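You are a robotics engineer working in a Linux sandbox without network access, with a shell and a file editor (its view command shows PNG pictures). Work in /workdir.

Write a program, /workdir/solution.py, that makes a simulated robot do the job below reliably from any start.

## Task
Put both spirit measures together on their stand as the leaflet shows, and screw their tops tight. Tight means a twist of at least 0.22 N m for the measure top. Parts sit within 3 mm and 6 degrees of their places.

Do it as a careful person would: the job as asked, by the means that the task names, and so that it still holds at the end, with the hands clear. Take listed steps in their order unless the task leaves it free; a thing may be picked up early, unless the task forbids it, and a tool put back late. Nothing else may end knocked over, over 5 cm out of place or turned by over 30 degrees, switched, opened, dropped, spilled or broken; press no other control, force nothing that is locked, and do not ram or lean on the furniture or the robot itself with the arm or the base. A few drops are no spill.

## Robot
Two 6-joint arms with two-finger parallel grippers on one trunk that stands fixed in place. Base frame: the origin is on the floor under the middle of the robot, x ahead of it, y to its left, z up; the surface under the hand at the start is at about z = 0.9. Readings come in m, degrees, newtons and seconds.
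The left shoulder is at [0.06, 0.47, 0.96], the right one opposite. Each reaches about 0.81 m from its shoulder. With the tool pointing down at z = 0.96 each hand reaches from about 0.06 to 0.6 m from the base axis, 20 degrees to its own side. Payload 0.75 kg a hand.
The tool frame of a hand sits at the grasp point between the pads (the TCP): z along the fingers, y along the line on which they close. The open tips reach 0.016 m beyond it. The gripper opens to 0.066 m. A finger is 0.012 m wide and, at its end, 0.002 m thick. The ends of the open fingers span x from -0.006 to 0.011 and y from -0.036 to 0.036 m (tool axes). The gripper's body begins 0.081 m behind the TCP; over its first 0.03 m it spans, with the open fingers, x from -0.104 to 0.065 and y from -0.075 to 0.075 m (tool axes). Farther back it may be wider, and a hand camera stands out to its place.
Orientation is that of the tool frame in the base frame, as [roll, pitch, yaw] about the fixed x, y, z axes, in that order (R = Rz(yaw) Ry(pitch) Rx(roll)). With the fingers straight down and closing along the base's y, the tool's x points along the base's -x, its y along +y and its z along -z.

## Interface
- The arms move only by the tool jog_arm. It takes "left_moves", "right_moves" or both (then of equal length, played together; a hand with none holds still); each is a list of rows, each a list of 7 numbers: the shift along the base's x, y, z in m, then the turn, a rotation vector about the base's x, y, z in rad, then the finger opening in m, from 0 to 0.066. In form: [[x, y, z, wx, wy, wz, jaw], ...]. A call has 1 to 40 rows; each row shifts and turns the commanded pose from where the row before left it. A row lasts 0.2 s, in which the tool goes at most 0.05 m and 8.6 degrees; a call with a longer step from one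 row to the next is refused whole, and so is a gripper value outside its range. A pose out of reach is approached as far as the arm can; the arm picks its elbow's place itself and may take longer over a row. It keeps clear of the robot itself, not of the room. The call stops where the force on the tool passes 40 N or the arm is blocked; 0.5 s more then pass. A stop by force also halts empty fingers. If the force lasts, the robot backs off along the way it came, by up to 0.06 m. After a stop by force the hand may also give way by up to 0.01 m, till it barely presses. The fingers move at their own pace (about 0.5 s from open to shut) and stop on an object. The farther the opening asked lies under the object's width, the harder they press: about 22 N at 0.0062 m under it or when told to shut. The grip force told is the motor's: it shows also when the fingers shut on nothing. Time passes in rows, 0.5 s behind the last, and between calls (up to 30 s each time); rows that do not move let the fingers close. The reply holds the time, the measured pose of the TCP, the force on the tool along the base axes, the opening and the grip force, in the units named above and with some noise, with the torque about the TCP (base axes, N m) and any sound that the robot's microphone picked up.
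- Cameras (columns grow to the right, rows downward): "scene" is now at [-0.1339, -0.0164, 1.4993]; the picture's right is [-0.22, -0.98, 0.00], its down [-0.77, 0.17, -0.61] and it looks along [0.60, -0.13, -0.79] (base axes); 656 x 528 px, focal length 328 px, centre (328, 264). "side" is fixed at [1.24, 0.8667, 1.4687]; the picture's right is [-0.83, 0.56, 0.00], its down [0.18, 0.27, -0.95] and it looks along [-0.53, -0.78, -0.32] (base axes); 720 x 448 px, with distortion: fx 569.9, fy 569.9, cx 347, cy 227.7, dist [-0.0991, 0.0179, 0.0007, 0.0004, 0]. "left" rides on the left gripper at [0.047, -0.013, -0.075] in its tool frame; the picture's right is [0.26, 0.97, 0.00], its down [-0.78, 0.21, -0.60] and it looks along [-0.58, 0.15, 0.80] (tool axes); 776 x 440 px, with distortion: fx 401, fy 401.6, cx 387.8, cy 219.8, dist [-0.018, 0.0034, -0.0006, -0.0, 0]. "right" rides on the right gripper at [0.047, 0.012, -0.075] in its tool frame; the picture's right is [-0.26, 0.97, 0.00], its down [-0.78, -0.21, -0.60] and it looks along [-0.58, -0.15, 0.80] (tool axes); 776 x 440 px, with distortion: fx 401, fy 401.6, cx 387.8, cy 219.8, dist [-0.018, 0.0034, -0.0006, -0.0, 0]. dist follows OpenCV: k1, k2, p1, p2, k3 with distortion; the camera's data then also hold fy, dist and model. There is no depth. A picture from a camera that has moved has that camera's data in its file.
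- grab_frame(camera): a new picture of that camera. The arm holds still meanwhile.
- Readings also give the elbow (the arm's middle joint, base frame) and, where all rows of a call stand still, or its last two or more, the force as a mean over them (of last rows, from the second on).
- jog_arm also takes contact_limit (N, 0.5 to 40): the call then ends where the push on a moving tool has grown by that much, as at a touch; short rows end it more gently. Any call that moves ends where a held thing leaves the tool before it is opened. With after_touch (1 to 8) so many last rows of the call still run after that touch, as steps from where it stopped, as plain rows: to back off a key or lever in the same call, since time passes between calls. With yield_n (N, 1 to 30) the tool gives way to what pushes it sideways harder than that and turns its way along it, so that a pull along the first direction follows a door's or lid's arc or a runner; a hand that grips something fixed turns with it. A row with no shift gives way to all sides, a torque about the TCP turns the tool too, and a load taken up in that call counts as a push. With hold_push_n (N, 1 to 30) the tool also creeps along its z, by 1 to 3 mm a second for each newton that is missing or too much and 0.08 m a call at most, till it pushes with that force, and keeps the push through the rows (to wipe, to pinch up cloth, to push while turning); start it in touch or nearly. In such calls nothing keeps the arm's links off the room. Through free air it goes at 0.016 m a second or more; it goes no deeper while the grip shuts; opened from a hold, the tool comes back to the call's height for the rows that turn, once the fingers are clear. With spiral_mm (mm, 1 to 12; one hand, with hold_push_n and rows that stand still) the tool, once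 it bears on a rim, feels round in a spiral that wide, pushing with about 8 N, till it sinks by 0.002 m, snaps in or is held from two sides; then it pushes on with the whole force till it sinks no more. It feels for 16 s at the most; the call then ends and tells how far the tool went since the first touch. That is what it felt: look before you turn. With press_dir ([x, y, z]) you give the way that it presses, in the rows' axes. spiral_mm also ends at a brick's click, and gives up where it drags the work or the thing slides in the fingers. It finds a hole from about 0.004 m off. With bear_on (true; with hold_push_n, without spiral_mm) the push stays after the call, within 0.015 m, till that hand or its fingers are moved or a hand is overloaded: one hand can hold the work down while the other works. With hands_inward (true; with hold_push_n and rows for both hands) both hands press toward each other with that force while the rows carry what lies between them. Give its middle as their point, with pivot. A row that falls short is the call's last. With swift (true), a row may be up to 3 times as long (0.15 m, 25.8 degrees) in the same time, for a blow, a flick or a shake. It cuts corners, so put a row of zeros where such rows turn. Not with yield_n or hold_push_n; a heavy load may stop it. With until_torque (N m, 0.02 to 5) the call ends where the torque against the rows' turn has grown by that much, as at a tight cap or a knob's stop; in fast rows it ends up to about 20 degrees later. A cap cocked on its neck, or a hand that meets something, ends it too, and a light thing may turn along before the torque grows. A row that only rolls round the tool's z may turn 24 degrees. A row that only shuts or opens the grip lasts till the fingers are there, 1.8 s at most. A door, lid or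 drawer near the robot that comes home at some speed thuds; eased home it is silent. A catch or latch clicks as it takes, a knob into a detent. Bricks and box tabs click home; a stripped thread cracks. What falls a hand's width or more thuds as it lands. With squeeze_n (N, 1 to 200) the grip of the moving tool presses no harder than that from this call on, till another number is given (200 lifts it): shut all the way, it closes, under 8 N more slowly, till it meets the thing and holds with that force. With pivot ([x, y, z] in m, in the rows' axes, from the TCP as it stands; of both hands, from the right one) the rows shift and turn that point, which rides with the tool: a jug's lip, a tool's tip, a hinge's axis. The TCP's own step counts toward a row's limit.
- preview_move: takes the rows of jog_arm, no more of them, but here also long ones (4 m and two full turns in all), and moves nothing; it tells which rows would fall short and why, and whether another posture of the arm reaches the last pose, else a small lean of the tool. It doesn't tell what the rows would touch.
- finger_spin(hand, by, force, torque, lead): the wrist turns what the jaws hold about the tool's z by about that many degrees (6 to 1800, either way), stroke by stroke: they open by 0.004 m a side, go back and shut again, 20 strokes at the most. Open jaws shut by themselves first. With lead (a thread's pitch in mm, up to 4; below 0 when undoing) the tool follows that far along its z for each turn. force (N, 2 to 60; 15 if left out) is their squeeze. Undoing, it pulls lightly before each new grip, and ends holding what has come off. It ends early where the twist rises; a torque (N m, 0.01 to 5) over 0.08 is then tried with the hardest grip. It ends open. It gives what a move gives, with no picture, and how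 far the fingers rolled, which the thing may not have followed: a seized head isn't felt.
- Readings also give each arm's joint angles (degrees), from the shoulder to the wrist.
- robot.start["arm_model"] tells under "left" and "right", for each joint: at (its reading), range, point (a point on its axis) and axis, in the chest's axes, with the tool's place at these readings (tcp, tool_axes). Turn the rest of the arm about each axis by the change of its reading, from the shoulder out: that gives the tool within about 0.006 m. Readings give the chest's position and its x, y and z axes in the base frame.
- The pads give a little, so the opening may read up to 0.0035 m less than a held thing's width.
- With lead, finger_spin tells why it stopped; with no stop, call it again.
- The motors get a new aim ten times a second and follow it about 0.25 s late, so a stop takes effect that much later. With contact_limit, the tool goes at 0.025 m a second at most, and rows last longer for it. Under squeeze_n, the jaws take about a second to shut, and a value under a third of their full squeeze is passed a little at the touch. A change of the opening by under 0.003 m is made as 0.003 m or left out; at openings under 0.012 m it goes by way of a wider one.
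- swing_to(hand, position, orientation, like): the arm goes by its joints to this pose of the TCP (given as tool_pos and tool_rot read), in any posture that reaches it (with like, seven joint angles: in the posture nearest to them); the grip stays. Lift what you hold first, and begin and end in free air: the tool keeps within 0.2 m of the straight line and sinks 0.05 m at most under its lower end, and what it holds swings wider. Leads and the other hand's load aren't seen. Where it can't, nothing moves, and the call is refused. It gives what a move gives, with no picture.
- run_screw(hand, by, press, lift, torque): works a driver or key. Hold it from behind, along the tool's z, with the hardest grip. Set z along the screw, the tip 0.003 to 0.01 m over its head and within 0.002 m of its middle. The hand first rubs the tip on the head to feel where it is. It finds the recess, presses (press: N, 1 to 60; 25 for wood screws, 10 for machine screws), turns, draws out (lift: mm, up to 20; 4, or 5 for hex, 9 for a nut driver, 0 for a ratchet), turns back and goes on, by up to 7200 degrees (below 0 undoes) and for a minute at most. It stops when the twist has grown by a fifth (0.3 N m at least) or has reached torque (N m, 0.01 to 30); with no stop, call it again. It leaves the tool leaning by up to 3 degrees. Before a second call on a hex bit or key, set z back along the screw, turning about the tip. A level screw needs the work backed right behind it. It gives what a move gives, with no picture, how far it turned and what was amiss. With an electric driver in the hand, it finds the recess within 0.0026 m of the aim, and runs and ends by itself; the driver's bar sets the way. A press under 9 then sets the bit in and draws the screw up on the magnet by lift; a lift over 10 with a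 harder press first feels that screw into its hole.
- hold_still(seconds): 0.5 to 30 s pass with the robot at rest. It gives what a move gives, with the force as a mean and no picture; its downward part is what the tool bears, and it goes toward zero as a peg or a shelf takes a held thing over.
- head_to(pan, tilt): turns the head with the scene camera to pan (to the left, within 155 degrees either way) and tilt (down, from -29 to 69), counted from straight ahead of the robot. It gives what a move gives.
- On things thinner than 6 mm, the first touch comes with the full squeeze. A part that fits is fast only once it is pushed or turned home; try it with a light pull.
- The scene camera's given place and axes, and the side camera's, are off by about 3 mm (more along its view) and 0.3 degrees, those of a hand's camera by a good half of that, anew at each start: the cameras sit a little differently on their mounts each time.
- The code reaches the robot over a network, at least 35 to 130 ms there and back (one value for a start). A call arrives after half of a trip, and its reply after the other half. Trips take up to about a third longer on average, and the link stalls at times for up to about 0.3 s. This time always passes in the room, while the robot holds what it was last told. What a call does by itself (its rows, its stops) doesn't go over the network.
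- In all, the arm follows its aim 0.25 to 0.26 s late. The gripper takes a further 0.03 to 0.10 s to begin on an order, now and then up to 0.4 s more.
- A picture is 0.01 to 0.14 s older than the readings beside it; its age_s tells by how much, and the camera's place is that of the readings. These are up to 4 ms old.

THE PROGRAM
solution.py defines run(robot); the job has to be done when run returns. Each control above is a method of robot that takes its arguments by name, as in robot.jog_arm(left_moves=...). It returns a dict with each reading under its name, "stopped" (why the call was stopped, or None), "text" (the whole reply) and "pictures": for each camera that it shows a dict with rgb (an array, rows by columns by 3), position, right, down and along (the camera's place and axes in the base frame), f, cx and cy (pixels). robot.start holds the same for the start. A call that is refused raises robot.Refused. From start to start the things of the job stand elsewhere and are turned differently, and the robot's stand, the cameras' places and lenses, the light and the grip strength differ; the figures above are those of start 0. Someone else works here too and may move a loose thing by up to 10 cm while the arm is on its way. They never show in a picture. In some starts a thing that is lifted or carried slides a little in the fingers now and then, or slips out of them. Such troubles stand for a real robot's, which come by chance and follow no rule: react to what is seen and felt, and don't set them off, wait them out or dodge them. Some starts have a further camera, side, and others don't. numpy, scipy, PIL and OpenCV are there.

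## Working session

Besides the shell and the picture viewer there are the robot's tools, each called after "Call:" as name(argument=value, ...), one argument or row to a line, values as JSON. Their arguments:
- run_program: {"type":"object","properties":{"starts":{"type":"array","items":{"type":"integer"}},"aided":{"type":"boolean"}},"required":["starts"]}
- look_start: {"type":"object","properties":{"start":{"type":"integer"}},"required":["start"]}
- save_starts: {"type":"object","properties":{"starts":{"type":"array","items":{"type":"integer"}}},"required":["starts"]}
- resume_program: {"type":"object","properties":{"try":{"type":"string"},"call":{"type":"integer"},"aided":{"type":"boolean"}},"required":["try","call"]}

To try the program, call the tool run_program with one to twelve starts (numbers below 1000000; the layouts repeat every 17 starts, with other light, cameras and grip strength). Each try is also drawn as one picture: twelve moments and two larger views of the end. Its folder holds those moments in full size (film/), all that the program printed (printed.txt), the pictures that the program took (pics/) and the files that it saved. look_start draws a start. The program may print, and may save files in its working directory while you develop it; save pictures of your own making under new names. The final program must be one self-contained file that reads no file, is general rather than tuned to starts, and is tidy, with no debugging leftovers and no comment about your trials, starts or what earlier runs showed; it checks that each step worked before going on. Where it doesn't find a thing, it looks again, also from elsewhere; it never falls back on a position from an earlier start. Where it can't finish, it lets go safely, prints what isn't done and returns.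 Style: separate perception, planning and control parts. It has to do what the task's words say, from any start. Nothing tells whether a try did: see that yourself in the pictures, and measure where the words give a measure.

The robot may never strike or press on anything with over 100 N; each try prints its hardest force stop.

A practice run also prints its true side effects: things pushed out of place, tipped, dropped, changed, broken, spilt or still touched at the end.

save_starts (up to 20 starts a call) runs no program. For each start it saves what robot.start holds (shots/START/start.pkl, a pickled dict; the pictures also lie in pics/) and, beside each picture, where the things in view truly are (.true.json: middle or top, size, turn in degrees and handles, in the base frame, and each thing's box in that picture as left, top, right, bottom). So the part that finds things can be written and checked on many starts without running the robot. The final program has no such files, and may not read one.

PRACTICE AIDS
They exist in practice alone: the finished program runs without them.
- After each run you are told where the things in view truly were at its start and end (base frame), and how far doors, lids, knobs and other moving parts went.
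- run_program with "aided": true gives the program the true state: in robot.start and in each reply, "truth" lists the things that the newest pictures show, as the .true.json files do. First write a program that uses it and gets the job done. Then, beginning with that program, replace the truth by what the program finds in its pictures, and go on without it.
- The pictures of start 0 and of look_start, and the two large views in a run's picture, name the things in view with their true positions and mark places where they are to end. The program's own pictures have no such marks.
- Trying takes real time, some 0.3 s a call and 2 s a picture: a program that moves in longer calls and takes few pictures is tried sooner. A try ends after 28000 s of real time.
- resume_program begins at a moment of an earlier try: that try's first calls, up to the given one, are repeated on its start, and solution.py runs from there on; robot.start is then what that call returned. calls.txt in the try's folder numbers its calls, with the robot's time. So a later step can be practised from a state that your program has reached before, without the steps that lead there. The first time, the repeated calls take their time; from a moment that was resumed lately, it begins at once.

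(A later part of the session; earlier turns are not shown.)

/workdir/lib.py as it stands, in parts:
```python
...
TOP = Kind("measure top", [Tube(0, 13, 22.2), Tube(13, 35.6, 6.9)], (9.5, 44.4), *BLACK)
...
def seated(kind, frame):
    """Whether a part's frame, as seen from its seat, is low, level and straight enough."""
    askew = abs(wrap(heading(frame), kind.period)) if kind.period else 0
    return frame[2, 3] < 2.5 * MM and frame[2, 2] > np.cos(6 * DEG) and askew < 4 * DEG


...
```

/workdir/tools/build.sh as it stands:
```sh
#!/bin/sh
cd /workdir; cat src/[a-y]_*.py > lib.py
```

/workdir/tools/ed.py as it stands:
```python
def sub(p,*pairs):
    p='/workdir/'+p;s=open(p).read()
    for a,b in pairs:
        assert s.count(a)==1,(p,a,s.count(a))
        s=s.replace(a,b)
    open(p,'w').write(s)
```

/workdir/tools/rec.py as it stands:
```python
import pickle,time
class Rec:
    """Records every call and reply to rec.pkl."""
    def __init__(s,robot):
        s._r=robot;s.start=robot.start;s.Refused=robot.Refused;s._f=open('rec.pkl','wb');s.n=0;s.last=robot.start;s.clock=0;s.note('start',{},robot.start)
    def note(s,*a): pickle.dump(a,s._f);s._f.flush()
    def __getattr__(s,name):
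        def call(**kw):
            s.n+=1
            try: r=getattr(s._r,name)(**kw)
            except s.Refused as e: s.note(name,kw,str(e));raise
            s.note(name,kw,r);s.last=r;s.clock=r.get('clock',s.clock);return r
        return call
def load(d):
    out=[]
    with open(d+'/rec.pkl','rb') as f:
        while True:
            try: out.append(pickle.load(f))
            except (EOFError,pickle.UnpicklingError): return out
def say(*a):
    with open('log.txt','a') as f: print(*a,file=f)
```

```bash
cd /workdir; tail -22 runs/029_start120/log.txt; for s in 121 123 124 125 127; do tail -3 runs/029_start$s/log.txt | head -1; done
```

```text
    self.persist(lambda: kind in self.bench.stacks[rod], lambda: self.advance(kind, rod),
    ~~~~~~~~~~~~^^^^^^^^^^^^^^^^^^^^^^^^^^^^^^^^^^^^^^^^^^^^^^^^^^^^^^^^^^^^^^^^^^^^^^^^^
                 f"the {kind.name} does not go onto the {rod.name} rod")
                 ^^^^^^^^^^^^^^^^^^^^^^^^^^^^^^^^^^^^^^^^^^^^^^^^^^^^^^^
  File "/workdir/lib.py", line 1667, in persist
    step()
    ~~~~^^
  File "/workdir/lib.py", line 1936, in <lambda>
    self.persist(lambda: kind in self.bench.stacks[rod], lambda: self.advance(kind, rod),
                                                                 ~~~~~~~~~~~~^^^^^^^^^^^
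  File "/workdir/tools/harness.py", line 36, in g
    try: r=f(*a,**k)
           ~^^^^^^^^
  File "/workdir/lib.py", line 1945, in advance
    return self.account_for(kind, rod)
           ~~~~~~~~~~~~~~~~^^^^^^^^^^^
  File "/workdir/lib.py", line 2044, in account_for
    frames += [frame] * (merit > 0.6)
              ~~~~~~~~^~~~~~~~~~~~~~~
TypeError: can't multiply sequence by non-int of type 'numpy.bool'

  55   152 end cpu 79
TypeError: can't multiply sequence by non-int of type 'numpy.bool'
TypeError: can't multiply sequence by non-int of type 'numpy.bool'
TypeError: can't multiply sequence by non-int of type 'numpy.bool'
TypeError: can't multiply sequence by non-int of type 'numpy.bool'
TypeError: can't multiply sequence by non-int of type 'numpy.bool'
```

```bash
cd /workdir; grep -E '==|!!|pick|drag|down|\?\?|survey|found' runs/029_start122/log.txt | cut -c1-170
```

```text
  29    64 survey 16 [555.4  65.1 277.1] cpu 72
  29    64 == push bar 25 ml
  29    64 pick push bar left [423.4 117.4] [ 2.9 35. ]
  34   104 !! Setback pick_up the part is not where it was
  36   110 ?? search push bar
  38   114    found after 1 [(array([576.6, 419.1,  13.7]), [1.0, 0.0]), (array([424.1, 115.1, 102.4]), [1.0, 0.0])]
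  38   114 pick push bar left [424.1 115.1] [ 2.7 35. ]
  42   127 !! Setback pick_up the part is not where it was
  44   133 ?? search push bar
  46   137    found after 1 [(array([576.7, 419.1,  13.7]), [1.0, 0.0]), (array([423.7, 116.9, 102.6]), [1.0, 0.0])]
  46   137 pick push bar left [423.7 116.9] [ 2.8 35. ]
  50   148 !! Setback pick_up the part is not where it was
  52   154 ?? search push bar
  54   157    found after 1 [(array([576.6, 419.2,  13.7]), [1.0, 0.0]), (array([424.3, 115.7, 102.9]), [1.0, 0.0])]
  54   157 pick push bar left [424.3 115.7] [ 3.1 35. ]
  58   168 !! Setback pick_up the part is not where it was
  60   173 ?? search push bar
  62   177    found after 1 [(array([576.8, 419.2,  13.7]), [1.0, 0.0]), (array([423.2, 117.3, 103. ]), [1.0, 0.0])]
  62   177 pick push bar left [576.8 419.2] [37.5 35. ]
  66   188 !! review: moved near [576.7 419.6]
  66   188 !! Setback pick_up something has been moved near the hand
  68   193 pick push bar left [519.6 501.7] [21.5 35. ]
  72   200 !! Setback pick_up the part is not where it was
  74   205 ?? search push bar
  76   208    found after 1 [(array([422.2, 118.7, 103.1]), [1.0, 0.0]), (array([518.2, 498.7,  -1.2]), [1.0, 0.0])]
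  76   208 pick push bar left [422.2 118.7] [-14.8  30. ]
  93   240   down [539.9 249.8]
  95   245 !! Setback put_on the part could not be put on as it was held
  97   248 !! Stuck mount the push bar does not go onto the 25 ml rod
  97   248 == bring
  97   248 pick tall chamber right [ 593.5 -175.4] [ 0. 30.]
 115   279   down [ 600.2 -257.1]
 115   279 pick valve body right [ 426.4 -230.3] [ 0. 10.]
 131   305   down [ 568.9 -432. ]
 131   305 pick cork collar right [ 415.8 -371.5] [ 0. 10.]
 147   327   down [ 439.  -421.9]
 147   327 pick cork collar right [ 434.8 -168. ] [ 0. 10.]
 162   350   down [ 409.8 -139.6]
 162   350 pick measure top right [ 558.4 -100.5] [ 0. 30.]
 178   376   down [443.3 -11.9]
 178   376 drag left 25 ml [ 11.1 -89.3   0. ]
 193   417 !! Setback drag the stand is not where it was
 193   417 drag right 50 ml [ -64.5 -101.2    0. ]
 195   432   dragged [  -5.    -3.4 -360.6]
 195   432 drag right 50 ml [ -64.4 -101.2    0. ]
 208   455   dragged [ -51.6 -102.4  -12.8]
 208   455 drag right 50 ml [ -65.6 -100.5    0. ]
 220   479   dragged [ -56.2 -102.6  -14.2]
 220   479 drag right 50 ml [ -1.8 -29.9   0. ]
 232   500   dragged [ -6.  -26.8   2.8]
 232   500 == push bar 25 ml
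 232   500 pick plunger left [519.8 303.2] [ 0. 35.]
 242   529 !! Setback pick_up the fingers have missed the part
 244   534 pick plunger left [521.2 302.4] [ 0. 35.]
 246   546 !! review: moved near [521.2 302.4]
 246   546 !! Setback pick_up something has been moved near the hand
 248   550 pick short chamber left [493.1 211. ] [ 0. 35.]
 265   586   down [533.   10.9]
 265   586 pick plunger left [488.3 313.3] [30.2 35. ]
 282   623   down [432.4  38.1]
 282   623 !! Stuck advance no push bar can be brought to the 25 ml rod
```

```bash
cd /workdir; python3 - <<'E'
import sys; sys.path.insert(0,'tools')
from ed import sub
sub('src/g_job.py',("""                frames += [frame] * (merit > 0.6)
                if merit > 0.6 and seated(kind, frame) and (kind is not TOP or rod in self.tight):
                    return bench.stacks[rod].append(kind)
""","""                if merit > 0.6:
                    frames.append(frame)
                    if seated(kind, frame) and (kind is not TOP or rod in self.tight):
                        return bench.stacks[rod].append(kind)
"""))
E
sh tools/build.sh; sed -n 1,75p runs/029_start122/log.txt | cut -c1-190; ls runs/029_start122/*.jpg | head -30
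```

```text
  29    64 survey 16 [555.4  65.1 277.1] cpu 72
  29    64 == push bar 25 ml
  29    64 pick push bar left [423.4 117.4] [ 2.9 35. ]
  32   100   see 0.84 [ 0.4  1.2 -0.3] 
  34   104   see 0.52 [ 2.3 -0.  -2.9] [([0.428, 0.118, 0.906], -77.0, 0)]
  34   104 !! Setback pick_up the part is not where it was
  34   104   draw back
  36   110 ?? search push bar
  38   114    found after 1 [(array([576.6, 419.1,  13.7]), [1.0, 0.0]), (array([424.1, 115.1, 102.4]), [1.0, 0.0])]
  38   114 pick push bar left [424.1 115.1] [ 2.7 35. ]
  40   124   see 0.82 [ 0.3  2.9 -0.4] 
  42   127   see 0.59 [-0.2  0.6  0.3] [([0.428, 0.118, 0.906], -77.0, 0)]
  42   127 !! Setback pick_up the part is not where it was
  42   127   draw back
  44   133 ?? search push bar
  46   137    found after 1 [(array([576.7, 419.1,  13.7]), [1.0, 0.0]), (array([423.7, 116.9, 102.6]), [1.0, 0.0])]
  46   137 pick push bar left [423.7 116.9] [ 2.8 35. ]
  48   144   see 0.81 [ 0.8  0.8 -0.5] 
  50   148   see 0.55 [ 1.   0.6 -0.8] [([0.428, 0.118, 0.906], -77.0, 0)]
  50   148 !! Setback pick_up the part is not where it was
  50   148   draw back
  52   154 ?? search push bar
  54   157    found after 1 [(array([576.6, 419.2,  13.7]), [1.0, 0.0]), (array([424.3, 115.7, 102.9]), [1.0, 0.0])]
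  54   157 pick push bar left [424.3 115.7] [ 3.1 35. ]
  56   164   see 0.80 [-0.1  1.7 -0.2] 
  58   168   see 0.56 [-0.4  1.   1.3] [([0.428, 0.118, 0.906], -77.0, 0)]
  58   168 !! Setback pick_up the part is not where it was
  58   168   draw back
  60   173 ?? search push bar
  62   177    found after 1 [(array([576.8, 419.2,  13.7]), [1.0, 0.0]), (array([423.2, 117.3, 103. ]), [1.0, 0.0])]
  62   177 pick push bar left [576.8 419.2] [37.5 35. ]
  64   185   see 0.79 [-0.6  0.7  1.1] 
  66   188 !! review: moved near [576.7 419.6]
  66   188 !! Setback pick_up something has been moved near the hand
  66   188   draw back
  68   193 pick push bar left [519.6 501.7] [21.5 35. ]
  70   197   see 0.73 [-0.5 -2.1 -0. ] 
  72   200   see 0.53 [-0.3  0.5  1.8] [([0.52, 0.5, 0.906], -1.0, 0)]
  72   200 !! Setback pick_up the part is not where it was
  72   200   draw back
  74   205 ?? search push bar
  76   208    found after 1 [(array([422.2, 118.7, 103.1]), [1.0, 0.0]), (array([518.2, 498.7,  -1.2]), [1.0, 0.0])]
  76   208 pick push bar left [422.2 118.7] [-14.8  30. ]
  78   216   see 0.83 [ 1.1 -0.5 -0. ] 
  80   219   see 0.67 [ 1.1 -2.2 -1.3] 
  87   229   held 0.41 0.42 [-0.1  0.5  1.2  0.6 -2.1  0.9] gap 24.1
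  89   234   held 0.40 0.40 [ 0.  -0.1 -0.   0.3 -0.2 -0.6] gap 24.1
  91   238   let go z 2.3 gap 24.1
  93   240   down [539.9 249.8]
  95   245   stand 2mm sup 0.77 share 0.93 off 0.8 yaw -0.2
  95   245 !! Setback put_on the part could not be put on as it was held
  95   245   draw back
  97   248 !! Stuck mount the push bar does not go onto the 25 ml rod
  97   248 == bring
  97   248 pick tall chamber right [ 593.5 -175.4] [ 0. 30.]
 100   258   see 1.12 [-0.8 -0.8  1.4] 
 102   261   see 1.34 [-1.  -0.5  1.2] 
 109   270   held 0.57 0.62 [-0.1 -0.3  1.8 -0.2 -0.8  0. ] gap 39.4
 111   272   held 0.59 0.54 [-0.9  0.2 -0.2  0.1  0.7  0. ] gap 39.4
 113   276   let go z 1.8 gap 39.4
 115   279   down [ 600.2 -257.1]
 115   279 pick valve body right [ 426.4 -230.3] [ 0. 10.]
 117   283   see 1.03 [-0.4 -0.2  0.7] 
 119   286   see 1.05 [-0.2 -0.2  0.8] 
 125   294   held 0.70 0.70 [ 0.6 -0.2  0.7 -0.3 -0.6  0. ] gap 31.9
 127   299   held 0.71 0.71 [ 0.  -0.1  0.1 -0.2 -0.3 -0. ] gap 31.9
 129   302   let go z 2.4 gap 31.9
 131   305   down [ 568.9 -432. ]
 131   305 pick cork collar right [ 415.8 -371.5] [ 0. 10.]
 133   309   see 1.00 [ 0.2 -0.3  0. ] 
 135   311   see 0.97 [ 0.4 -0.4  0.3] 
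 141   320   held 0.62 0.57 [ 1.1  0.1  0.9 -1.5 -0.1  0. ] gap 23.1
 143   321   held 0.72 0.73 [ 0.1 -0.2  0.3 -1.2 -2.3 -0.1] gap 23.1
 145   325   let go z 1.6 gap 23.1
 147   327   down [ 439.  -421.9]
runs/029_start122/o0032_see.jpg
runs/029_start122/o0034_see.jpg
runs/029_start122/o0040_see.jpg
runs/029_start122/o0042_see.jpg
runs/029_start122/o0048_see.jpg
runs/029_start122/o0050_see.jpg
runs/029_start122/o0056_see.jpg
runs/029_start122/o0058_see.jpg
runs/029_start122/o0064_see.jpg
runs/029_start122/o0066_review.jpg
runs/029_start122/o0070_see.jpg
runs/029_start122/o0072_see.jpg
runs/029_start122/o0078_see.jpg
runs/029_start122/o0080_see.jpg
runs/029_start122/o0087_held.jpg
runs/029_start122/o0089_held.jpg
runs/029_start122/o0095_stand.jpg
runs/029_start122/o0100_see.jpg
runs/029_start122/o0102_see.jpg
runs/029_start122/o0109_held.jpg
runs/029_start122/o0111_held.jpg
runs/029_start122/o0117_see.jpg
runs/029_start122/o0119_see.jpg
runs/029_start122/o0125_held.jpg
runs/029_start122/o0127_held.jpg
runs/029_start122/o0133_see.jpg
runs/029_start122/o0135_see.jpg
runs/029_start122/o0141_held.jpg
runs/029_start122/o0143_held.jpg
runs/029_start122/o0149_see.jpg
```

```bash
cd /workdir; for s in 120 121 123 124 125 126 127 128 129 130 131; do echo "-- $s"; grep -E '^ *[0-9]+ +[0-9]+ ' runs/029_start$s/log.txt | grep -E '!!|see|\?\?|found|seat' | cut -c1-150; done
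```

```text
-- 120
  32   105   see 0.77 [ 0.1 -0.1 -0.3] 
  34   108   see 0.67 [ 0.5 -0.9 -1.4] 
  55   152   seat 0.99 [-0.3  0.3 -1.9  0.4  0.7 -0.8] [([0.41, 0.127, 0.928], -94.0, 0)]
-- 121
  32   106   see 0.99 [-1.4  0.2  0.5] 
  34   111   see 0.76 [-1.8  0.9  1.6] 
  55   144   seat 1.13 [-0.5  0.3 -2.8  0.   1.2 -1.6] [([0.396, 0.008, 0.928], -93.0, 0)]
-- 123
  32   103   see 0.88 [-0.2  0.2 -0. ] 
  34   107   see 0.74 [-0.7  1.4  1.7] 
  61   147   seat 1.11 [ 0.3 -0.4 -1.1  0.9 -1.2 -0.8] [([0.383, 0.072, 0.928], 100.0, 0)]
-- 124
  32   103   see 0.77 [ 0.7 -2.5 -0.4] 
  34   106   see 0.73 [-0.9  1.4  1.1] 
  47   130 !! Setback put_on the part could not be put on as it was held
  51   137   see 0.92 [-0.2  0.1 -0.4] 
  53   141   see 0.54 [ 0.7 -0.7 -0.4] [([0.377, 0.217, 0.906], -75.0, 0)]
  53   141 !! Setback pick_up the part is not where it was
  55   146 ?? search push bar
  57   151    found after 1 [(array([ 359.9, -195.3,   82. ]), [1.0, 0.0]), (array([376.5, 211.1, 104.6]), [1.0, 0.0])]
  59   160   see 0.92 [ 2.3 -0.1 -0.1] 
  61   164   see 0.71 [-0.8  0.2  0.9] 
  83   202   seat 1.09 [-0.5  0.4 -2.3 -0.2  1.1 -1.6] [([0.463, 0.016, 0.928], -97.0, 0)]
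-- 125
  29    65 ?? search plunger
  44   120    found after 6 [(array([448.2, 302. ,   0. ]), [1.0, 0.0]), (array([348.3, -69. ,   0. ]), [1.0, 0.0])]
  46   125   see 0.85 [ 0.  -1.  -0.9] 
  48   128   see 0.64 [-0.4 -0.6  0. ] [([0.273, 0.044, 0.906], 67.0, 0)]
  48   128 !! Setback pick_up the part is not where it was
  50   134 ?? search push bar
  52   138    found after 1 [(array([424.8, 214.7, 142.9]), [1.0, 0.0]), (array([272.7,  44.2,  66.9]), [1.0, 0.0])]
  54   146   see 0.87 [ 0.6 -0.2 -0.1] 
  56   149   see 0.68 [ 0.   0.2 -0.1] 
  69   168 !! Setback put_on the part could not be put on as it was held
  73   176   see 0.86 [-1.  -1.4 -1. ] 
  75   179   see 0.65 [-0.9 -0.4  0.1] [([0.273, 0.044, 0.906], 67.0, 0)]
  75   179 !! Setback pick_up the part is not where it was
  77   185 ?? search push bar
  79   188    found after 1 [(array([409.8, 239.4, -69.6]), [1.0, 0.0]), (array([271.4,  44.4,  67.1]), [1.0, 0.0])]
  81   194   see 0.87 [ 0.1 -2.3 -0.7] 
  83   197   see 0.66 [-0.2 -0.4  0.1] 
 108   236   seat 1.10 [-0.4 -0.2 -1.2  0.4  2.1 -1.6] [([0.382, 0.117, 0.928], 93.0, 0)]
-- 126
  32   105   see 0.86 [-0.1  0.4  0.9] 
  34   108   see 0.84 [-1.3  0.9  2.3] 
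  57   145   seat 1.12 [-0.6  0.6 -1.8  0.5  1.   1.3] [([0.409, 0.033, 0.928], -91.0, 0)]
-- 127
  29    65 ?? search tall chamber
  33   102    found after 2 [(array([294.9, 249.4,  -0. ]), [1.0, 0.0])]
  36   115   see 0.81 [ 1.   1.1 -0.2] 
  38   118   see 0.53 [-0.3  0.   0.3] [([0.33, -0.01, 0.906], 125.0, 0)]
  38   118 !! Setback pick_up the part is not where it was
  40   124 ?? search push bar
  43   138    found after 1 [(array([306.1, 154.3,  94.5]), [1.0, 0.0]), (array([329.3, -10.5, 125.7]), [1.0, 0.0])]
  46   157   see 0.78 [ 0.2  0.8 -0.4] 
  48   161   see 0.68 [-3.   0.7  1.5] 
  77   211   seat 1.04 [ 0.3 -0.1 -1.7 -0.9 -1.1  5. ] [([0.417, 0.028, 0.928], 98.0, 0)]
-- 128
  32   110   see 0.86 [ 0.1 -0.2 -0.4] 
  34   113   see 0.75 [ 0.1 -0.2 -0.6] 
  52   145   seat 1.13 [-0.5  0.3 -2.  -0.5  0.7  0.6] [([0.39, 0.077, 0.928], -97.0, 0)]
-- 129
  32   107   see 0.86 [1.  1.9 0.9] 
  34   110   see 0.84 [-0.6  0.7  1.2] 
  59   152   seat 1.14 [-0.5  0.9 -1.7 -0.4  1.2 -2.7] [([0.343, 0.082, 0.928], -80.0, 0)]
-- 130
  29    65 ?? search push bar
  32   101    found after 1 [(array([ 310.3, -200.3,  108.3]), [1.0, 0.0]), (array([300.9, -58. ,  54.3]), [1.0, 0.0])]
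  34   109 !! review: moved near [300.9 -58. ]
  34   109 !! Setback pick_up something has been moved near the hand
  38   119 !! review: moved near [300.9 -58. ]
  38   119 !! Setback pick_up something has been moved near the hand
  42   127   see 0.79 [-0.  -0.3 -1. ] 
  44   131   see 0.73 [0.2 0.8 1.1] 
  70   176   seat 1.11 [-0.4  0.3 -1.9  0.5  1.1 -0.6] [([0.458, 0.039, 0.928], -92.0, 0)]
-- 131
  29    62 ?? search push bar
  34   100    found after 2 [(array([ 458.2, -217.5,  124.6]), [1.0, 0.0]), (array([271.3, 107.5,  81.4]), [1.0, 0.0])]
  36   107   see 0.79 [ 0.7 -0.6 -0.9] 
  38   110   see 0.63 [-0.1  0.1  0.5] [([0.265, 0.103, 0.906], -99.0, 0)]
  38   110 !! Setback pick_up the part is not where it was
  40   116 ?? search push bar
  42   120    found after 1 [(array([ 458.1, -217.6,  124.6]), [1.0, 0.0]), (array([272.3, 105.6,  80.9]), [1.0, 0.0])]
  44   127   see 0.86 [ 0.   1.  -0.1] 
  46   131   see 0.69 [-1.3  2.4  1.3] 
  64   162   seat 1.13 [-0.7 -0.2 -3.3 -0.3  1.7 -1.6] [([0.417, 0.125, 0.928], -93.0, 0)]
```

```bash
cd /workdir; cat tools/mont.py; python3 - <<'E'
import cv2,numpy as np
fs=['122/o0034_see','122/o0032_see','124/o0053_see','127/o0038_see','125/o0048_see','131/o0038_see']
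ims=[cv2.imread(f'runs/029_start{f}.jpg')[60:400,130:650] for f in fs]
cv2.imwrite('/tmp/m.png',np.vstack([np.hstack(ims[:3]),np.hstack(ims[3:])]))
E
```

```text
import sys
from PIL import Image, ImageDraw
def mont(files,out,cols=2,rot=False,scale=1,crop=None):
    ims=[Image.open(f).convert('RGB') for f in files]
    if crop: ims=[i.crop(crop) for i in ims]
    if rot: ims=[i.rotate(180) for i in ims]
    if scale!=1: ims=[i.resize((int(i.width*scale),int(i.height*scale)),Image.LANCZOS) for i in ims]
    w=max(i.width for i in ims);h=max(i.height for i in ims)
    M=Image.new('RGB',(w*cols,h*((len(ims)+cols-1)//cols)))
    for k,i in enumerate(ims):
        ImageDraw.Draw(i).text((3,3),files[k].split('/')[-1],fill=(255,255,0))
        M.paste(i,((k%cols)*w,(k//cols)*h))
    M.save(out)
if __name__=='__main__':
    import argparse
    a=argparse.ArgumentParser();a.add_argument('f',nargs='+');a.add_argument('-o',default='/workdir/view/m.png');a.add_argument('-c',type=int,default=2);a.add_argument('-r',action='store_true');a.add_argument('-s',type=float,default=1);a.add_argument('--crop',type=int,nargs=4)
    a=a.parse_args();mont(a.f,a.o,a.c,a.r,a.s,a.crop)
```

View /tmp/m.png

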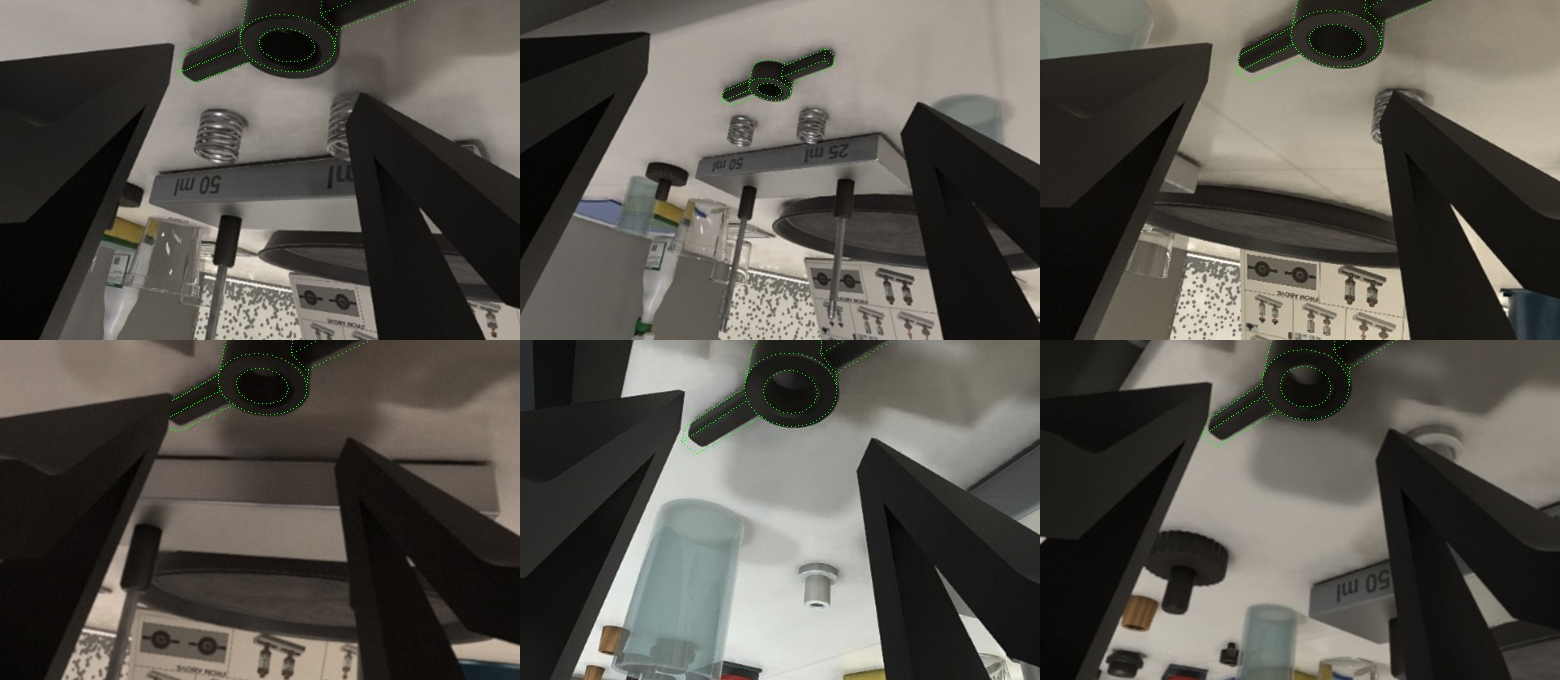

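```bash
cd /workdir; cat src/c_vision.py
```

```text
# ======================================================================================
# Perception
# ======================================================================================

DIRECTIONS = 8


def log_colours(rgb):
    red, green, blue = np.moveaxis(np.log(rgb + np.float32(4)), -1, 0)
    return np.stack([(red + green + blue) / 3, red - green, (red + green) / 2 - blue], -1)


class Picture:
    """Pixels, and the maps that are made from them; only the newest maps are kept."""

    def __init__(self, rgb):
        self.rgb = rgb
        self.size = np.array(rgb.shape[1::-1])

    @lru_cache(maxsize=1)
    def tones(self):
        return cv2.GaussianBlur(np.sqrt(self.rgb.astype(np.float32) + 4) * 16, (0, 0), 0.7)

    @lru_cache(maxsize=2)
    def responses(self, slack):
        """Per edge direction, how well the picture has such an edge within slack pixels."""
        smooth = cv2.GaussianBlur(self.tones(), (0, 0), 0.3 + 0.3 * slack)
        across, down = cv2.Sobel(smooth, -1, 1, 0) / 8, cv2.Sobel(smooth, -1, 0, 1) / 8
        slopes = [cv2.transform(cv2.pow(across * float(np.cos(a)) + down * float(np.sin(a)), 2),
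                                np.full((1, 3), 1 / 3)) for a in np.arange(DIRECTIONS) * np.pi / DIRECTIONS]
        maps = np.empty((DIRECTIONS, *slopes[0].shape), np.float32)
        for k, slope in enumerate(slopes):
            match = np.clip(2 * slope / (slope + slopes[k - DIRECTIONS // 2] + 3.0) - 1, 0, 1)
            maps[k] = cv2.dilate(match, np.ones((2 * slack - 1,) * 2, np.uint8)) * 0.6 + match * 0.4
        return maps

    @lru_cache(maxsize=1)
    def tints(self):
        """Each pixel's log brightness, redness and yellowness against the table near it."""
        colours = log_colours(cv2.GaussianBlur(self.rgb.astype(np.float32), (0, 0), 1.3))
        small = cv2.resize(colours, None, fx=1 / 8, fy=1 / 8, interpolation=cv2.INTER_AREA)
        table = np.median(small[small[..., 0] > np.percentile(small[..., 0], 65)], 0)
        plain = (small[..., 0] > table[0] - 0.5) & (length(small[..., 1:] - table[1:]) < 0.05)
        weight = plain[..., None] * np.ones(3, np.float32)
        near = cv2.GaussianBlur((small - table) * weight, (0, 0), 6)
        near /= cv2.GaussianBlur(weight, (0, 0), 6) + 0.02
        return colours - table - cv2.resize(near, tuple(map(int, self.size)))


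class View:
    """One picture. Frames and points that are handed to it are in the camera's axes."""

    def __init__(self, picture, hand=None, opening=None):
        self.picture, self.hand, self.opening = Picture(picture["rgb"]), hand, opening
        axes = np.array([picture["right"], picture["down"], picture["along"]], float).T
        self.told = pose(picture["position"], Rotation.from_matrix(axes).as_matrix())
        self.focal = np.array([picture["f"], picture.get("fy", picture["f"])])
        self.centre = np.array([picture["cx"], picture["cy"]]) - 0.5
        self.distortion = np.array(picture.get("dist", np.zeros(5)), float)
        self.size = self.picture.size
        self.blockers = []      # (shape, its frame): what may stand in front of other things

    def behind(self, shape, frame):
        other = copy.copy(self)
        other.blockers = self.blockers + [(shape, frame)]
        return other

    def unblocked(self):
        other = copy.copy(self)
        other.blockers = []
        return other

    def project(self, points):
        depth = np.maximum(points[..., 2], 0.005)
        x, y = np.clip(points[..., 0] / depth, -2, 2), np.clip(points[..., 1] / depth, -2, 2)
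        square, (k1, k2, p1, p2, _) = x * x + y * y, self.distortion
        gain = 1 + square * (k1 + square * k2)
        bent = np.stack([x * gain + 2 * p1 * x * y + p2 * (square + 2 * x * x),
                         y * gain + 2 * p2 * x * y + p1 * (square + 2 * y * y)], -1)
        return bent * self.focal + self.centre

    def shows(self, points, margin=3):
        pixels = self.project(points)
        free = ((pixels > margin) & (pixels < self.size - 1 - margin)).all(1)
        for shape, frame in self.blockers:
            back = inverse(frame)
            free &= ~hidden(shape, apply(back, points), back[:3, 3])
        return free

    def outline(self, shape, frame, spacing=3.0):
        """The visible edge points of a shape, their normals in the picture, and the share in view."""
        eye = inverse(frame)[:3, 3]
        step = spacing * max(frame[2, 3], 0.05) / self.focal[0]
        points, tangents = map(np.vstack, zip(*(solid.edges(eye, step) for solid in shape)))
        front = ~hidden(shape, points, eye)
        free = front & self.shows(apply(frame, points))
        points, tangents = points[free], tangents[free]
        along = self.project(apply(frame, points + 1e-4 * tangents)) - self.project(apply(frame, points))
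        normals = along[:, ::-1] * (-1, 1) / (length(along)[:, None] + 1e-12)
        return points, normals, free.sum() / max(front.sum(), 1)

    def tones_at(self, pixels):
        return cv2.remap(self.picture.tones(), pixels.astype(np.float32), None, cv2.INTER_LINEAR,
                         borderMode=cv2.BORDER_REPLICATE)

    def tints_at(self, points):
        return self.picture.tints()[self.at(points)]

    def nearest_edges(self, pixels, normals, reach):
        """How far along each normal the likeliest edge lies, and how clear it is (0 to 1)."""
        offsets = np.arange(-reach - 1, reach + 1.01, 0.5)
        line = pixels[:, None] + offsets[:, None] * normals[:, None]
        sideways = (normals[:, ::-1] * (1, -1))[:, None]
        profile = sum(self.tones_at(line + k * sideways) for k in (-1, 0, 1)) / 3
        slope = np.sqrt(((profile[:, 2:] - profile[:, :-2]) ** 2).mean(-1))
        before, here, after, offsets = slope[:, :-2], slope[:, 1:-1], slope[:, 2:], offsets[2:-2]
        peak = (here >= before) & (here >= after) & (here > 1.8)
        merit = peak * np.sqrt(np.minimum(here, 20)) * np.exp(-0.5 * (offsets / (0.6 * reach)) ** 2)
        best = np.arange(len(pixels)), merit.argmax(1)
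        bend = np.minimum(before[best] - 2 * here[best] + after[best], -1e-6)
        found = merit[best] > 0
        return (found * (offsets[best[1]] + 0.25 * (before[best] - after[best]) / bend),
                found * np.minimum(here[best] / 8, 1))

    def at(self, points):
        """Row and column of the pixels that show the points."""
        column, row = np.moveaxis(np.clip(self.project(points) + 0.5, 0, self.size - 1).astype(int), -1, 0)
        return row, column

    def scores(self, shape, frame, steps, slack=2, count=90):
        """How well the outline of a shape meets edges, for each of many small nudges of it."""
        points, normals, share = self.outline(shape, frame)
        if share < 0.2 or len(points) < 8:
            return np.zeros(len(steps))
        some = np.linspace(0, len(points) - 1, min(count, len(points))).astype(int)
        bins = np.round(np.arctan2(normals[some, 1], normals[some, 0]) * DIRECTIONS / np.pi).astype(int)
        arms = points[some] @ frame[:3, :3].T
        spins = np.stack([np.cross(axis, arms) for axis in np.eye(3)]).reshape(3, -1)
        seen = frame[:3, 3] + arms + steps[:, None, :3] + (steps[:, 3:] @ spins).reshape(len(steps), -1, 3)
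        return self.picture.responses(slack)[(bins % DIRECTIONS, *self.at(seen))].mean(1)


@dataclass
class Fit:
    frame: np.ndarray           # of the thing, in the camera's axes
    evidence: np.ndarray        # six equations [A | b] that a nudge of this frame should meet
    support: float              # share of the visible outline that lies on edges
    share: float                # share of the outline that is in view


def fit_shape(view, shape, frame, doubt, reaches=(6, 4, 3, 2, 2), expected=None):
    """Draws the outline of a shape onto the edges of a picture.

    doubt is the covariance of the frame around the expected one (by default, the first guess).
    The outline may also swell or shrink a little, since no model has quite the true size.
    """
    expected = frame if expected is None else expected
    for reach in reaches:
        points, normals, share = view.outline(shape, frame)
        if len(points) < 10:
            return Fit(frame, np.zeros((6, 7)), 0.0, share)
        seen = apply(frame, points)
        miss, clarity = view.nearest_edges(view.project(seen), normals, reach)
        slope = np.c_[normals, -(normals * seen[:, :2]).sum(1) / seen[:, 2]] * view.focal[0] / seen[:, 2:]
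        spokes = seen - seen.mean(0)
        swell = (slope * spokes).sum(1) * 0.2 * MM / length(spokes).mean()
        slope = np.c_[swell, slope, np.cross(seen - frame[:3, 3], slope)]
        prior, pull = block_diag(1, np.linalg.inv(doubt)), np.r_[0, difference(frame, expected)]
        step, worth = np.zeros(7), min(1.0, 40 / len(points)) / 0.35 ** 2
        for _ in range(4):
            weight = worth * clarity / (1 + ((miss - slope @ step) / (0.3 * reach)) ** 2)
            step = np.linalg.solve(slope.T @ (slope * weight[:, None]) + prior,
                                   slope.T @ (weight * miss) + prior @ pull)
        frame = nudged(frame, step[1:])
    equations = np.c_[slope, miss - slope[:, 1:] @ step[1:]] * np.sqrt(weight)[:, None]
    evidence = np.linalg.qr(np.vstack([np.eye(1, 8), equations]), mode="r")[1:7, 1:]
    on_edge = np.minimum(clarity * 2.5, 1) * np.exp(-0.5 * ((miss - slope @ step) / 0.9) ** 2)
    return Fit(frame, evidence, float(on_edge.mean()), share)


def locate(view, shape, frame, doubt, trials=3000, starts=3):
    """Finds a shape that is expected at a frame, trying many poses within the doubt first."""
    chance, root = np.random.default_rng(0), np.linalg.cholesky(doubt)
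    blur = np.sqrt(doubt[0, 0] + doubt[1, 1]) * view.focal[0] / frame[2, 3]
    slack = int(np.clip(blur / 6, 2, 4))
    draws = chance.normal(size=(trials, 6)) * 1.3
    scores = np.concatenate([view.scores(shape, frame, some @ root.T, slack)
                             for some in np.array_split(draws, 1 + trials // 2000)])
    fits = []
    for draw in draws[np.argsort(-scores)[:starts]]:
        near = draw + chance.normal(size=(400, 6)) * np.geomspace(0.03, 0.4, 400)[:, None]
        best = near[view.scores(shape, frame, near @ root.T, slack).argmax()]
        fits.append(fit_shape(view, shape, nudged(frame, root @ best), doubt, (2 * slack, 4, 3, 2, 2), frame))
    return max(fits, key=lambda fit: fit.support * np.sqrt(fit.share))


def doubt_of(frame, shift, tilt, spin=None):
    """A covariance for a nudge of a frame, from spreads along and about its own axes."""
    spreads = np.r_[np.broadcast_to(shift, 3), np.broadcast_to(tilt, 2), tilt if spin is None else spin]
    both = np.kron(np.eye(2), frame[:3, :3])
    return both @ np.diag(spreads ** 2) @ both.T


def tint_of(view, kind, frame):
    """The middling tint of the part of a thing that is in view, or None."""
    points = apply(frame, kind.skin[~hidden(kind.shape, kind.skin, inverse(frame)[:3, 3])])
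    points = points[view.shows(points)]
    return np.median(view.tints_at(points), 0) if len(points) > 3 else None


def colour_match(view, thing, frame):
    """From 0 to 1: how well a thing on the table has its colour, against the table round it."""
    kind, angle = thing.kind, np.linspace(0, 2 * np.pi, 24, endpoint=False)
    around = np.vstack([np.c_[np.cos(angle) * r, np.sin(angle) * r, 0 * angle]
                        for r in kind.radius + np.array([0.012, 0.025, 0.04])])
    around = apply(frame @ inverse(thing.rest), around)
    own, around = tint_of(view, kind, frame), view.tints_at(around[view.shows(around)])
    if own is None or len(around) < 4:
        return 0.0
    table = np.median(around[around[:, 0] >= np.median(around[:, 0])], 0)
    off = length((own - table - kind.colour) / kind.spread)
    return float(np.exp(-0.5 * max(off - 1.5, 0) ** 2))


def merit_of(view, thing, fit):
    """About 1 where such a thing truly is, by its outline and its colour."""
    return fit.support / thing.kind.contrast * colour_match(view, thing, fit.frame)


def likely_places(view, into, kind, rest, low, high):
    """Places on the table where the picture has the colour of a kind, grouped into small cells."""
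    step, probes = 2.5 * MM if kind is not STAND else 5 * MM, apply(rest, kind.probes)
    places = np.stack(np.meshgrid(np.arange(low[0], high[0], step), np.arange(low[1], high[1], step),
                                  [TABLE]), -1).reshape(-1, 3)
    seen = apply(into, places + probes.mean(0))
    pixels, farthest = view.project(seen), 0.55 if view.hand else 1.3
    places = places[((pixels > 0) & (pixels < view.size)).all(1) & (length(seen) < farthest)]
    alike = length((view.tints_at(apply(into, places[:, None] + probes)) - kind.colour) / kind.spread) < 2.6
    places = places[alike.mean(1) > 0.3]
    places = places[view.shows(apply(into, places + probes.mean(0)))]
    cells, members = np.unique(np.floor(places[:, :2] / 0.05), axis=0, return_inverse=True)
    return [places[members.ravel() == k] * (1, 1, 0) for k in range(len(cells))]


def search_table(view, camera, kind, rest, low, high, keep=5):
    """Looks for things of a kind within a rectangle of the table: (merit, thing), the best first."""
    into, guesses = inverse(camera), []
    oriented = Thing(kind, np.zeros(3), rest).oriented
    for places in likely_places(view, into, kind, rest, low, high):
        middle = places.mean(0)
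        steps = np.c_[(places - middle) @ into[:3, :3].T, 0 * places]
        for yaw in np.arange(0, np.pi if kind.period else 2 * np.pi, 10 * DEG) if oriented else [0.0]:
            scores = view.scores(kind.shape, into @ on_table(middle + (0, 0, yaw)) @ rest, steps)
            guesses.append((scores.max(), Thing(kind, places[scores.argmax()] + (0, 0, yaw), rest)))
    finds = []
    for score, thing in sorted(guesses, key=lambda guess: -guess[0]):
        if score < 0.2 or len(finds) >= keep:
            break
        frame = into @ thing.frame
        if all(thing.distance(other.place) > 0.015 for _, other in finds) and colour_match(view, thing, frame) > 0.05:
            doubt = doubt_of(into, (0.01, 0.01, 0.003), 0.7 * DEG, 10 * DEG if oriented else 0.01 * DEG)
            fit = fit_shape(view, kind.shape, frame, doubt, (4, 3, 2, 2))
            thing.place = place_of(camera @ fit.frame @ inverse(rest))
            finds.append((merit_of(view, thing, fit), thing))
    return sorted(finds, key=lambda find: -find[0])
```

```bash
cd /workdir; python3 - <<'E'
import cv2,numpy as np,sys
sys.path.insert(0,'tools')
from rec import load
ims=[]
for d,n,box in (('122',34,(290,0,620,160)),('124',53,(310,0,640,160)),('125',48,(270,0,600,190)),('122',87,None),('122',89,None),('122',32,(300,80,465,180))):
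    r=load(f'runs/029_start{d}')[n][2]
    im=list(r['pictures'].values())[0]['rgb'][...,::-1]
    if box is None: box=(150,60,600,330)
    im=im[box[1]:box[3],box[0]:box[2]].astype(np.float32)
    im=(255*(im/255)**0.5).astype(np.uint8)
    ims.append(cv2.resize(im,(760,int(760*im.shape[0]/im.shape[1])),interpolation=cv2.INTER_CUBIC))
h=max(i.shape[0] for i in ims)
ims=[np.pad(i,((0,h-i.shape[0]),(0,0),(0,0))) for i in ims]
cv2.imwrite('/tmp/m.png',np.vstack([np.hstack(ims[k:k+2]) for k in (0,2,4)]))
E
sed -n 95,251p src/a_geometry.py
```

```text
                + WRIST_TO_TCP * tool[..., 2], tool)


def inverse_kinematics(shoulder, tool):
    """Joint angles with the elbow up; beyond its reach the arm comes out stretched."""
    x, y, z = np.moveaxis(tool[..., :3, 3] - WRIST_TO_TCP * tool[..., :3, 2] - shoulder, -1, 0)
    cosine = (x * x + y * y + z * z - UPPER_ARM ** 2 - FOREARM ** 2) / (2 * UPPER_ARM * FOREARM)
    elbow, waist = np.arccos(np.clip(cosine, -1, 1)), np.arctan2(y, x)
    lift = np.arctan2(np.hypot(x, y), z) - np.arctan2(FOREARM * np.sin(elbow),
                                                      UPPER_ARM + FOREARM * np.cos(elbow))
    wrist = np.swapaxes(turn(2, waist) @ turn(1, lift + elbow), -1, -2) @ tool[..., :3, :3]
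    return np.stack([waist, lift, elbow, np.arctan2(wrist[..., 1, 2], wrist[..., 0, 2]),
                     np.arccos(np.clip(wrist[..., 2, 2], -1, 1)),
                     np.arctan2(wrist[..., 2, 1], -wrist[..., 2, 0])], -1)


def pointing(yaw, tilt=0.0):
    """Tool axes with the fingers down, their tips swung out by tilt in the direction yaw."""
    return turn(2, yaw) @ turn(1, np.pi - tilt)


class Tube:
    """An upright cylinder or cone, with or without a bore."""

    def __init__(self, low, high, radius, top_radius=None, bore=0.0, clear=False):
        self.base = np.array([0, 0, low * MM])
        self.height, self.bore, self.clear = (high - low) * MM, bore * MM, clear
        self.radius, self.top_radius = radius * MM, (top_radius or radius) * MM

    def moved(self, shift):
        other = copy.copy(self)
        other.base = self.base + shift
        return other

    def radius_at(self, z):
        return self.radius + (self.top_radius - self.radius) * z / self.height

    def _around(self, radius, z, angle):
        radius, z, angle = np.broadcast_arrays(radius, z, angle)
        return self.base + np.stack([radius * np.cos(angle), radius * np.sin(angle), z], -1)

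    def edges(self, eye, step):
        """Points on the rims and on the two flanks seen from the eye, with their directions."""
        points, tangents = [], []
        for radius, z in ((self.radius, 0), (self.top_radius, self.height), (self.bore, self.height)):
            angle = np.linspace(0, 2 * np.pi, int(np.ceil(2 * np.pi * radius / step)), endpoint=False)
            points.append(self._around(radius, z, angle))
            tangents.append(np.stack([-np.sin(angle), np.cos(angle), 0 * angle], -1))
        x, y, z = eye - self.base
        cosine = self.radius_at(z) / max(np.hypot(x, y), 1e-6)
        if abs(cosine) < 1:
            z = np.arange(step / 2, self.height, step)
            for angle in np.arctan2(y, x) + np.arccos(cosine) * np.array([1, -1]):
                points.append(self._around(self.radius_at(z), z, angle))
                tangents.append(self._around(self.radius_at(z + 1), z + 1, angle) - points[-1])
        return np.vstack(points), np.vstack(tangents)

    def hides(self, points, eye):
        start, way = points - self.base, eye - points
        rise = np.where(np.abs(way[:, 2]) < 1e-9, 1e-9, way[:, 2])
        ends = np.stack([1e-5 - start[:, 2], self.height - 1e-5 - start[:, 2]]) / rise
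        first, last = np.maximum(ends.min(0), 0.6 * MM / length(way)), np.minimum(ends.max(0), 1)
        nearest = -(start * way)[:, :2].sum(1) / np.maximum((way[:, :2] ** 2).sum(1), 1e-12)
        probes = start + np.stack([first, np.clip(nearest, first, last), last])[..., None] * way
        out = length(probes[..., :2])
        inside = (out < self.radius_at(probes[..., 2]) - 0.05 * MM).any(0)
        return inside & (first < last) & (out.max(0) > self.bore) & (not self.clear)

    def skin(self, step):
        angle = np.linspace(0, 2 * np.pi, max(6, int(2 * np.pi * self.radius / step)), endpoint=False)
        count = int(np.ceil(self.height / step))
        z = (np.arange(count)[:, None] + 0.5) * self.height / count
        return np.vstack([self._around(self.radius_at(z), z, angle).reshape(-1, 3),
                          self._around((self.top_radius + self.bore) / 2, self.height, angle)])

    def distance(self, points):
        local = points - self.base
        return np.maximum(length(local[:, :2]) - max(self.radius, self.top_radius),
                          np.abs(local[:, 2] - self.height / 2) - self.height / 2)


class Oval:
    """A tube that is squashed along y to a share of its width."""

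    def __init__(self, tube, share):
        self.tube, self.scale = tube, np.array([1, share, 1])

    def edges(self, eye, step):
        return [values * self.scale for values in self.tube.edges(eye / self.scale, step)]

    def hides(self, points, eye):
        return self.tube.hides(points / self.scale, eye / self.scale)


class Hull:
    """A convex solid, given by its corners."""

    def __init__(self, corners):
        self.corners = np.array(corners) * MM
        self.planes = np.unique(ConvexHull(self.corners).equations.round(9), axis=0)

    def moved(self, shift):
        other = copy.copy(self)
        other.corners = self.corners + shift
        other.planes = np.c_[self.planes[:, :3], self.planes[:, 3] - self.planes[:, :3] @ shift]
        return other

    def hides(self, points, eye):
        way = eye - points
        out = points @ self.planes[:, :3].T + self.planes[:, 3] + 0.05 * MM
        rate = way @ self.planes[:, :3].T
        rate = np.where(np.abs(rate) < 1e-12, 1e-12, rate)
        first = np.where(rate < 0, -out / rate, 0).max(1)
        last = np.where(rate > 0, -out / rate, 1).min(1)
        return np.maximum(first, 0) < last

    def distance(self, points):
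        return (points @ self.planes[:, :3].T + self.planes[:, 3]).max(1)


class Box(Hull):
    def __init__(self, xs, ys, zs):
        super().__init__([(x, y, z) for x in xs for y in ys for z in zs])

    def edges(self, eye, step):
        pairs = [(i, i + bit) for bit in (1, 2, 4) for i in range(8) if not i & bit]
        return along_lines(self.corners[np.array(pairs)], step)

    def skin(self, step):
        low, high = self.corners[0], self.corners[7]
        axes = [np.linspace(a, b, int((b - a) / step) + 2) for a, b in zip(low, high)]
        points = np.stack(np.meshgrid(*axes), -1).reshape(-1, 3)
        return points[self.distance(points) > -1e-6]


def along_lines(lines, step):
    """Evenly spaced points on line segments, with their directions."""
    points, tangents = [], []
    for start, end in lines:
        count = int(length(end - start) / step) + 1
        points.append(start + (np.arange(count)[:, None] + 0.5) / count * (end - start))
        tangents.append(np.tile((end - start) / length(end - start), (count, 1)))
    return np.vstack(points), np.vstack(tangents)


def moved(shape, shift):
    return [solid.moved(np.asarray(shift, float)) for solid in shape]


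def hidden(shape, points, eye):
    return np.any([solid.hides(points, eye) for solid in shape], 0)


def skin(shape, step):
    return np.vstack([solid.skin(step) for solid in shape])
```

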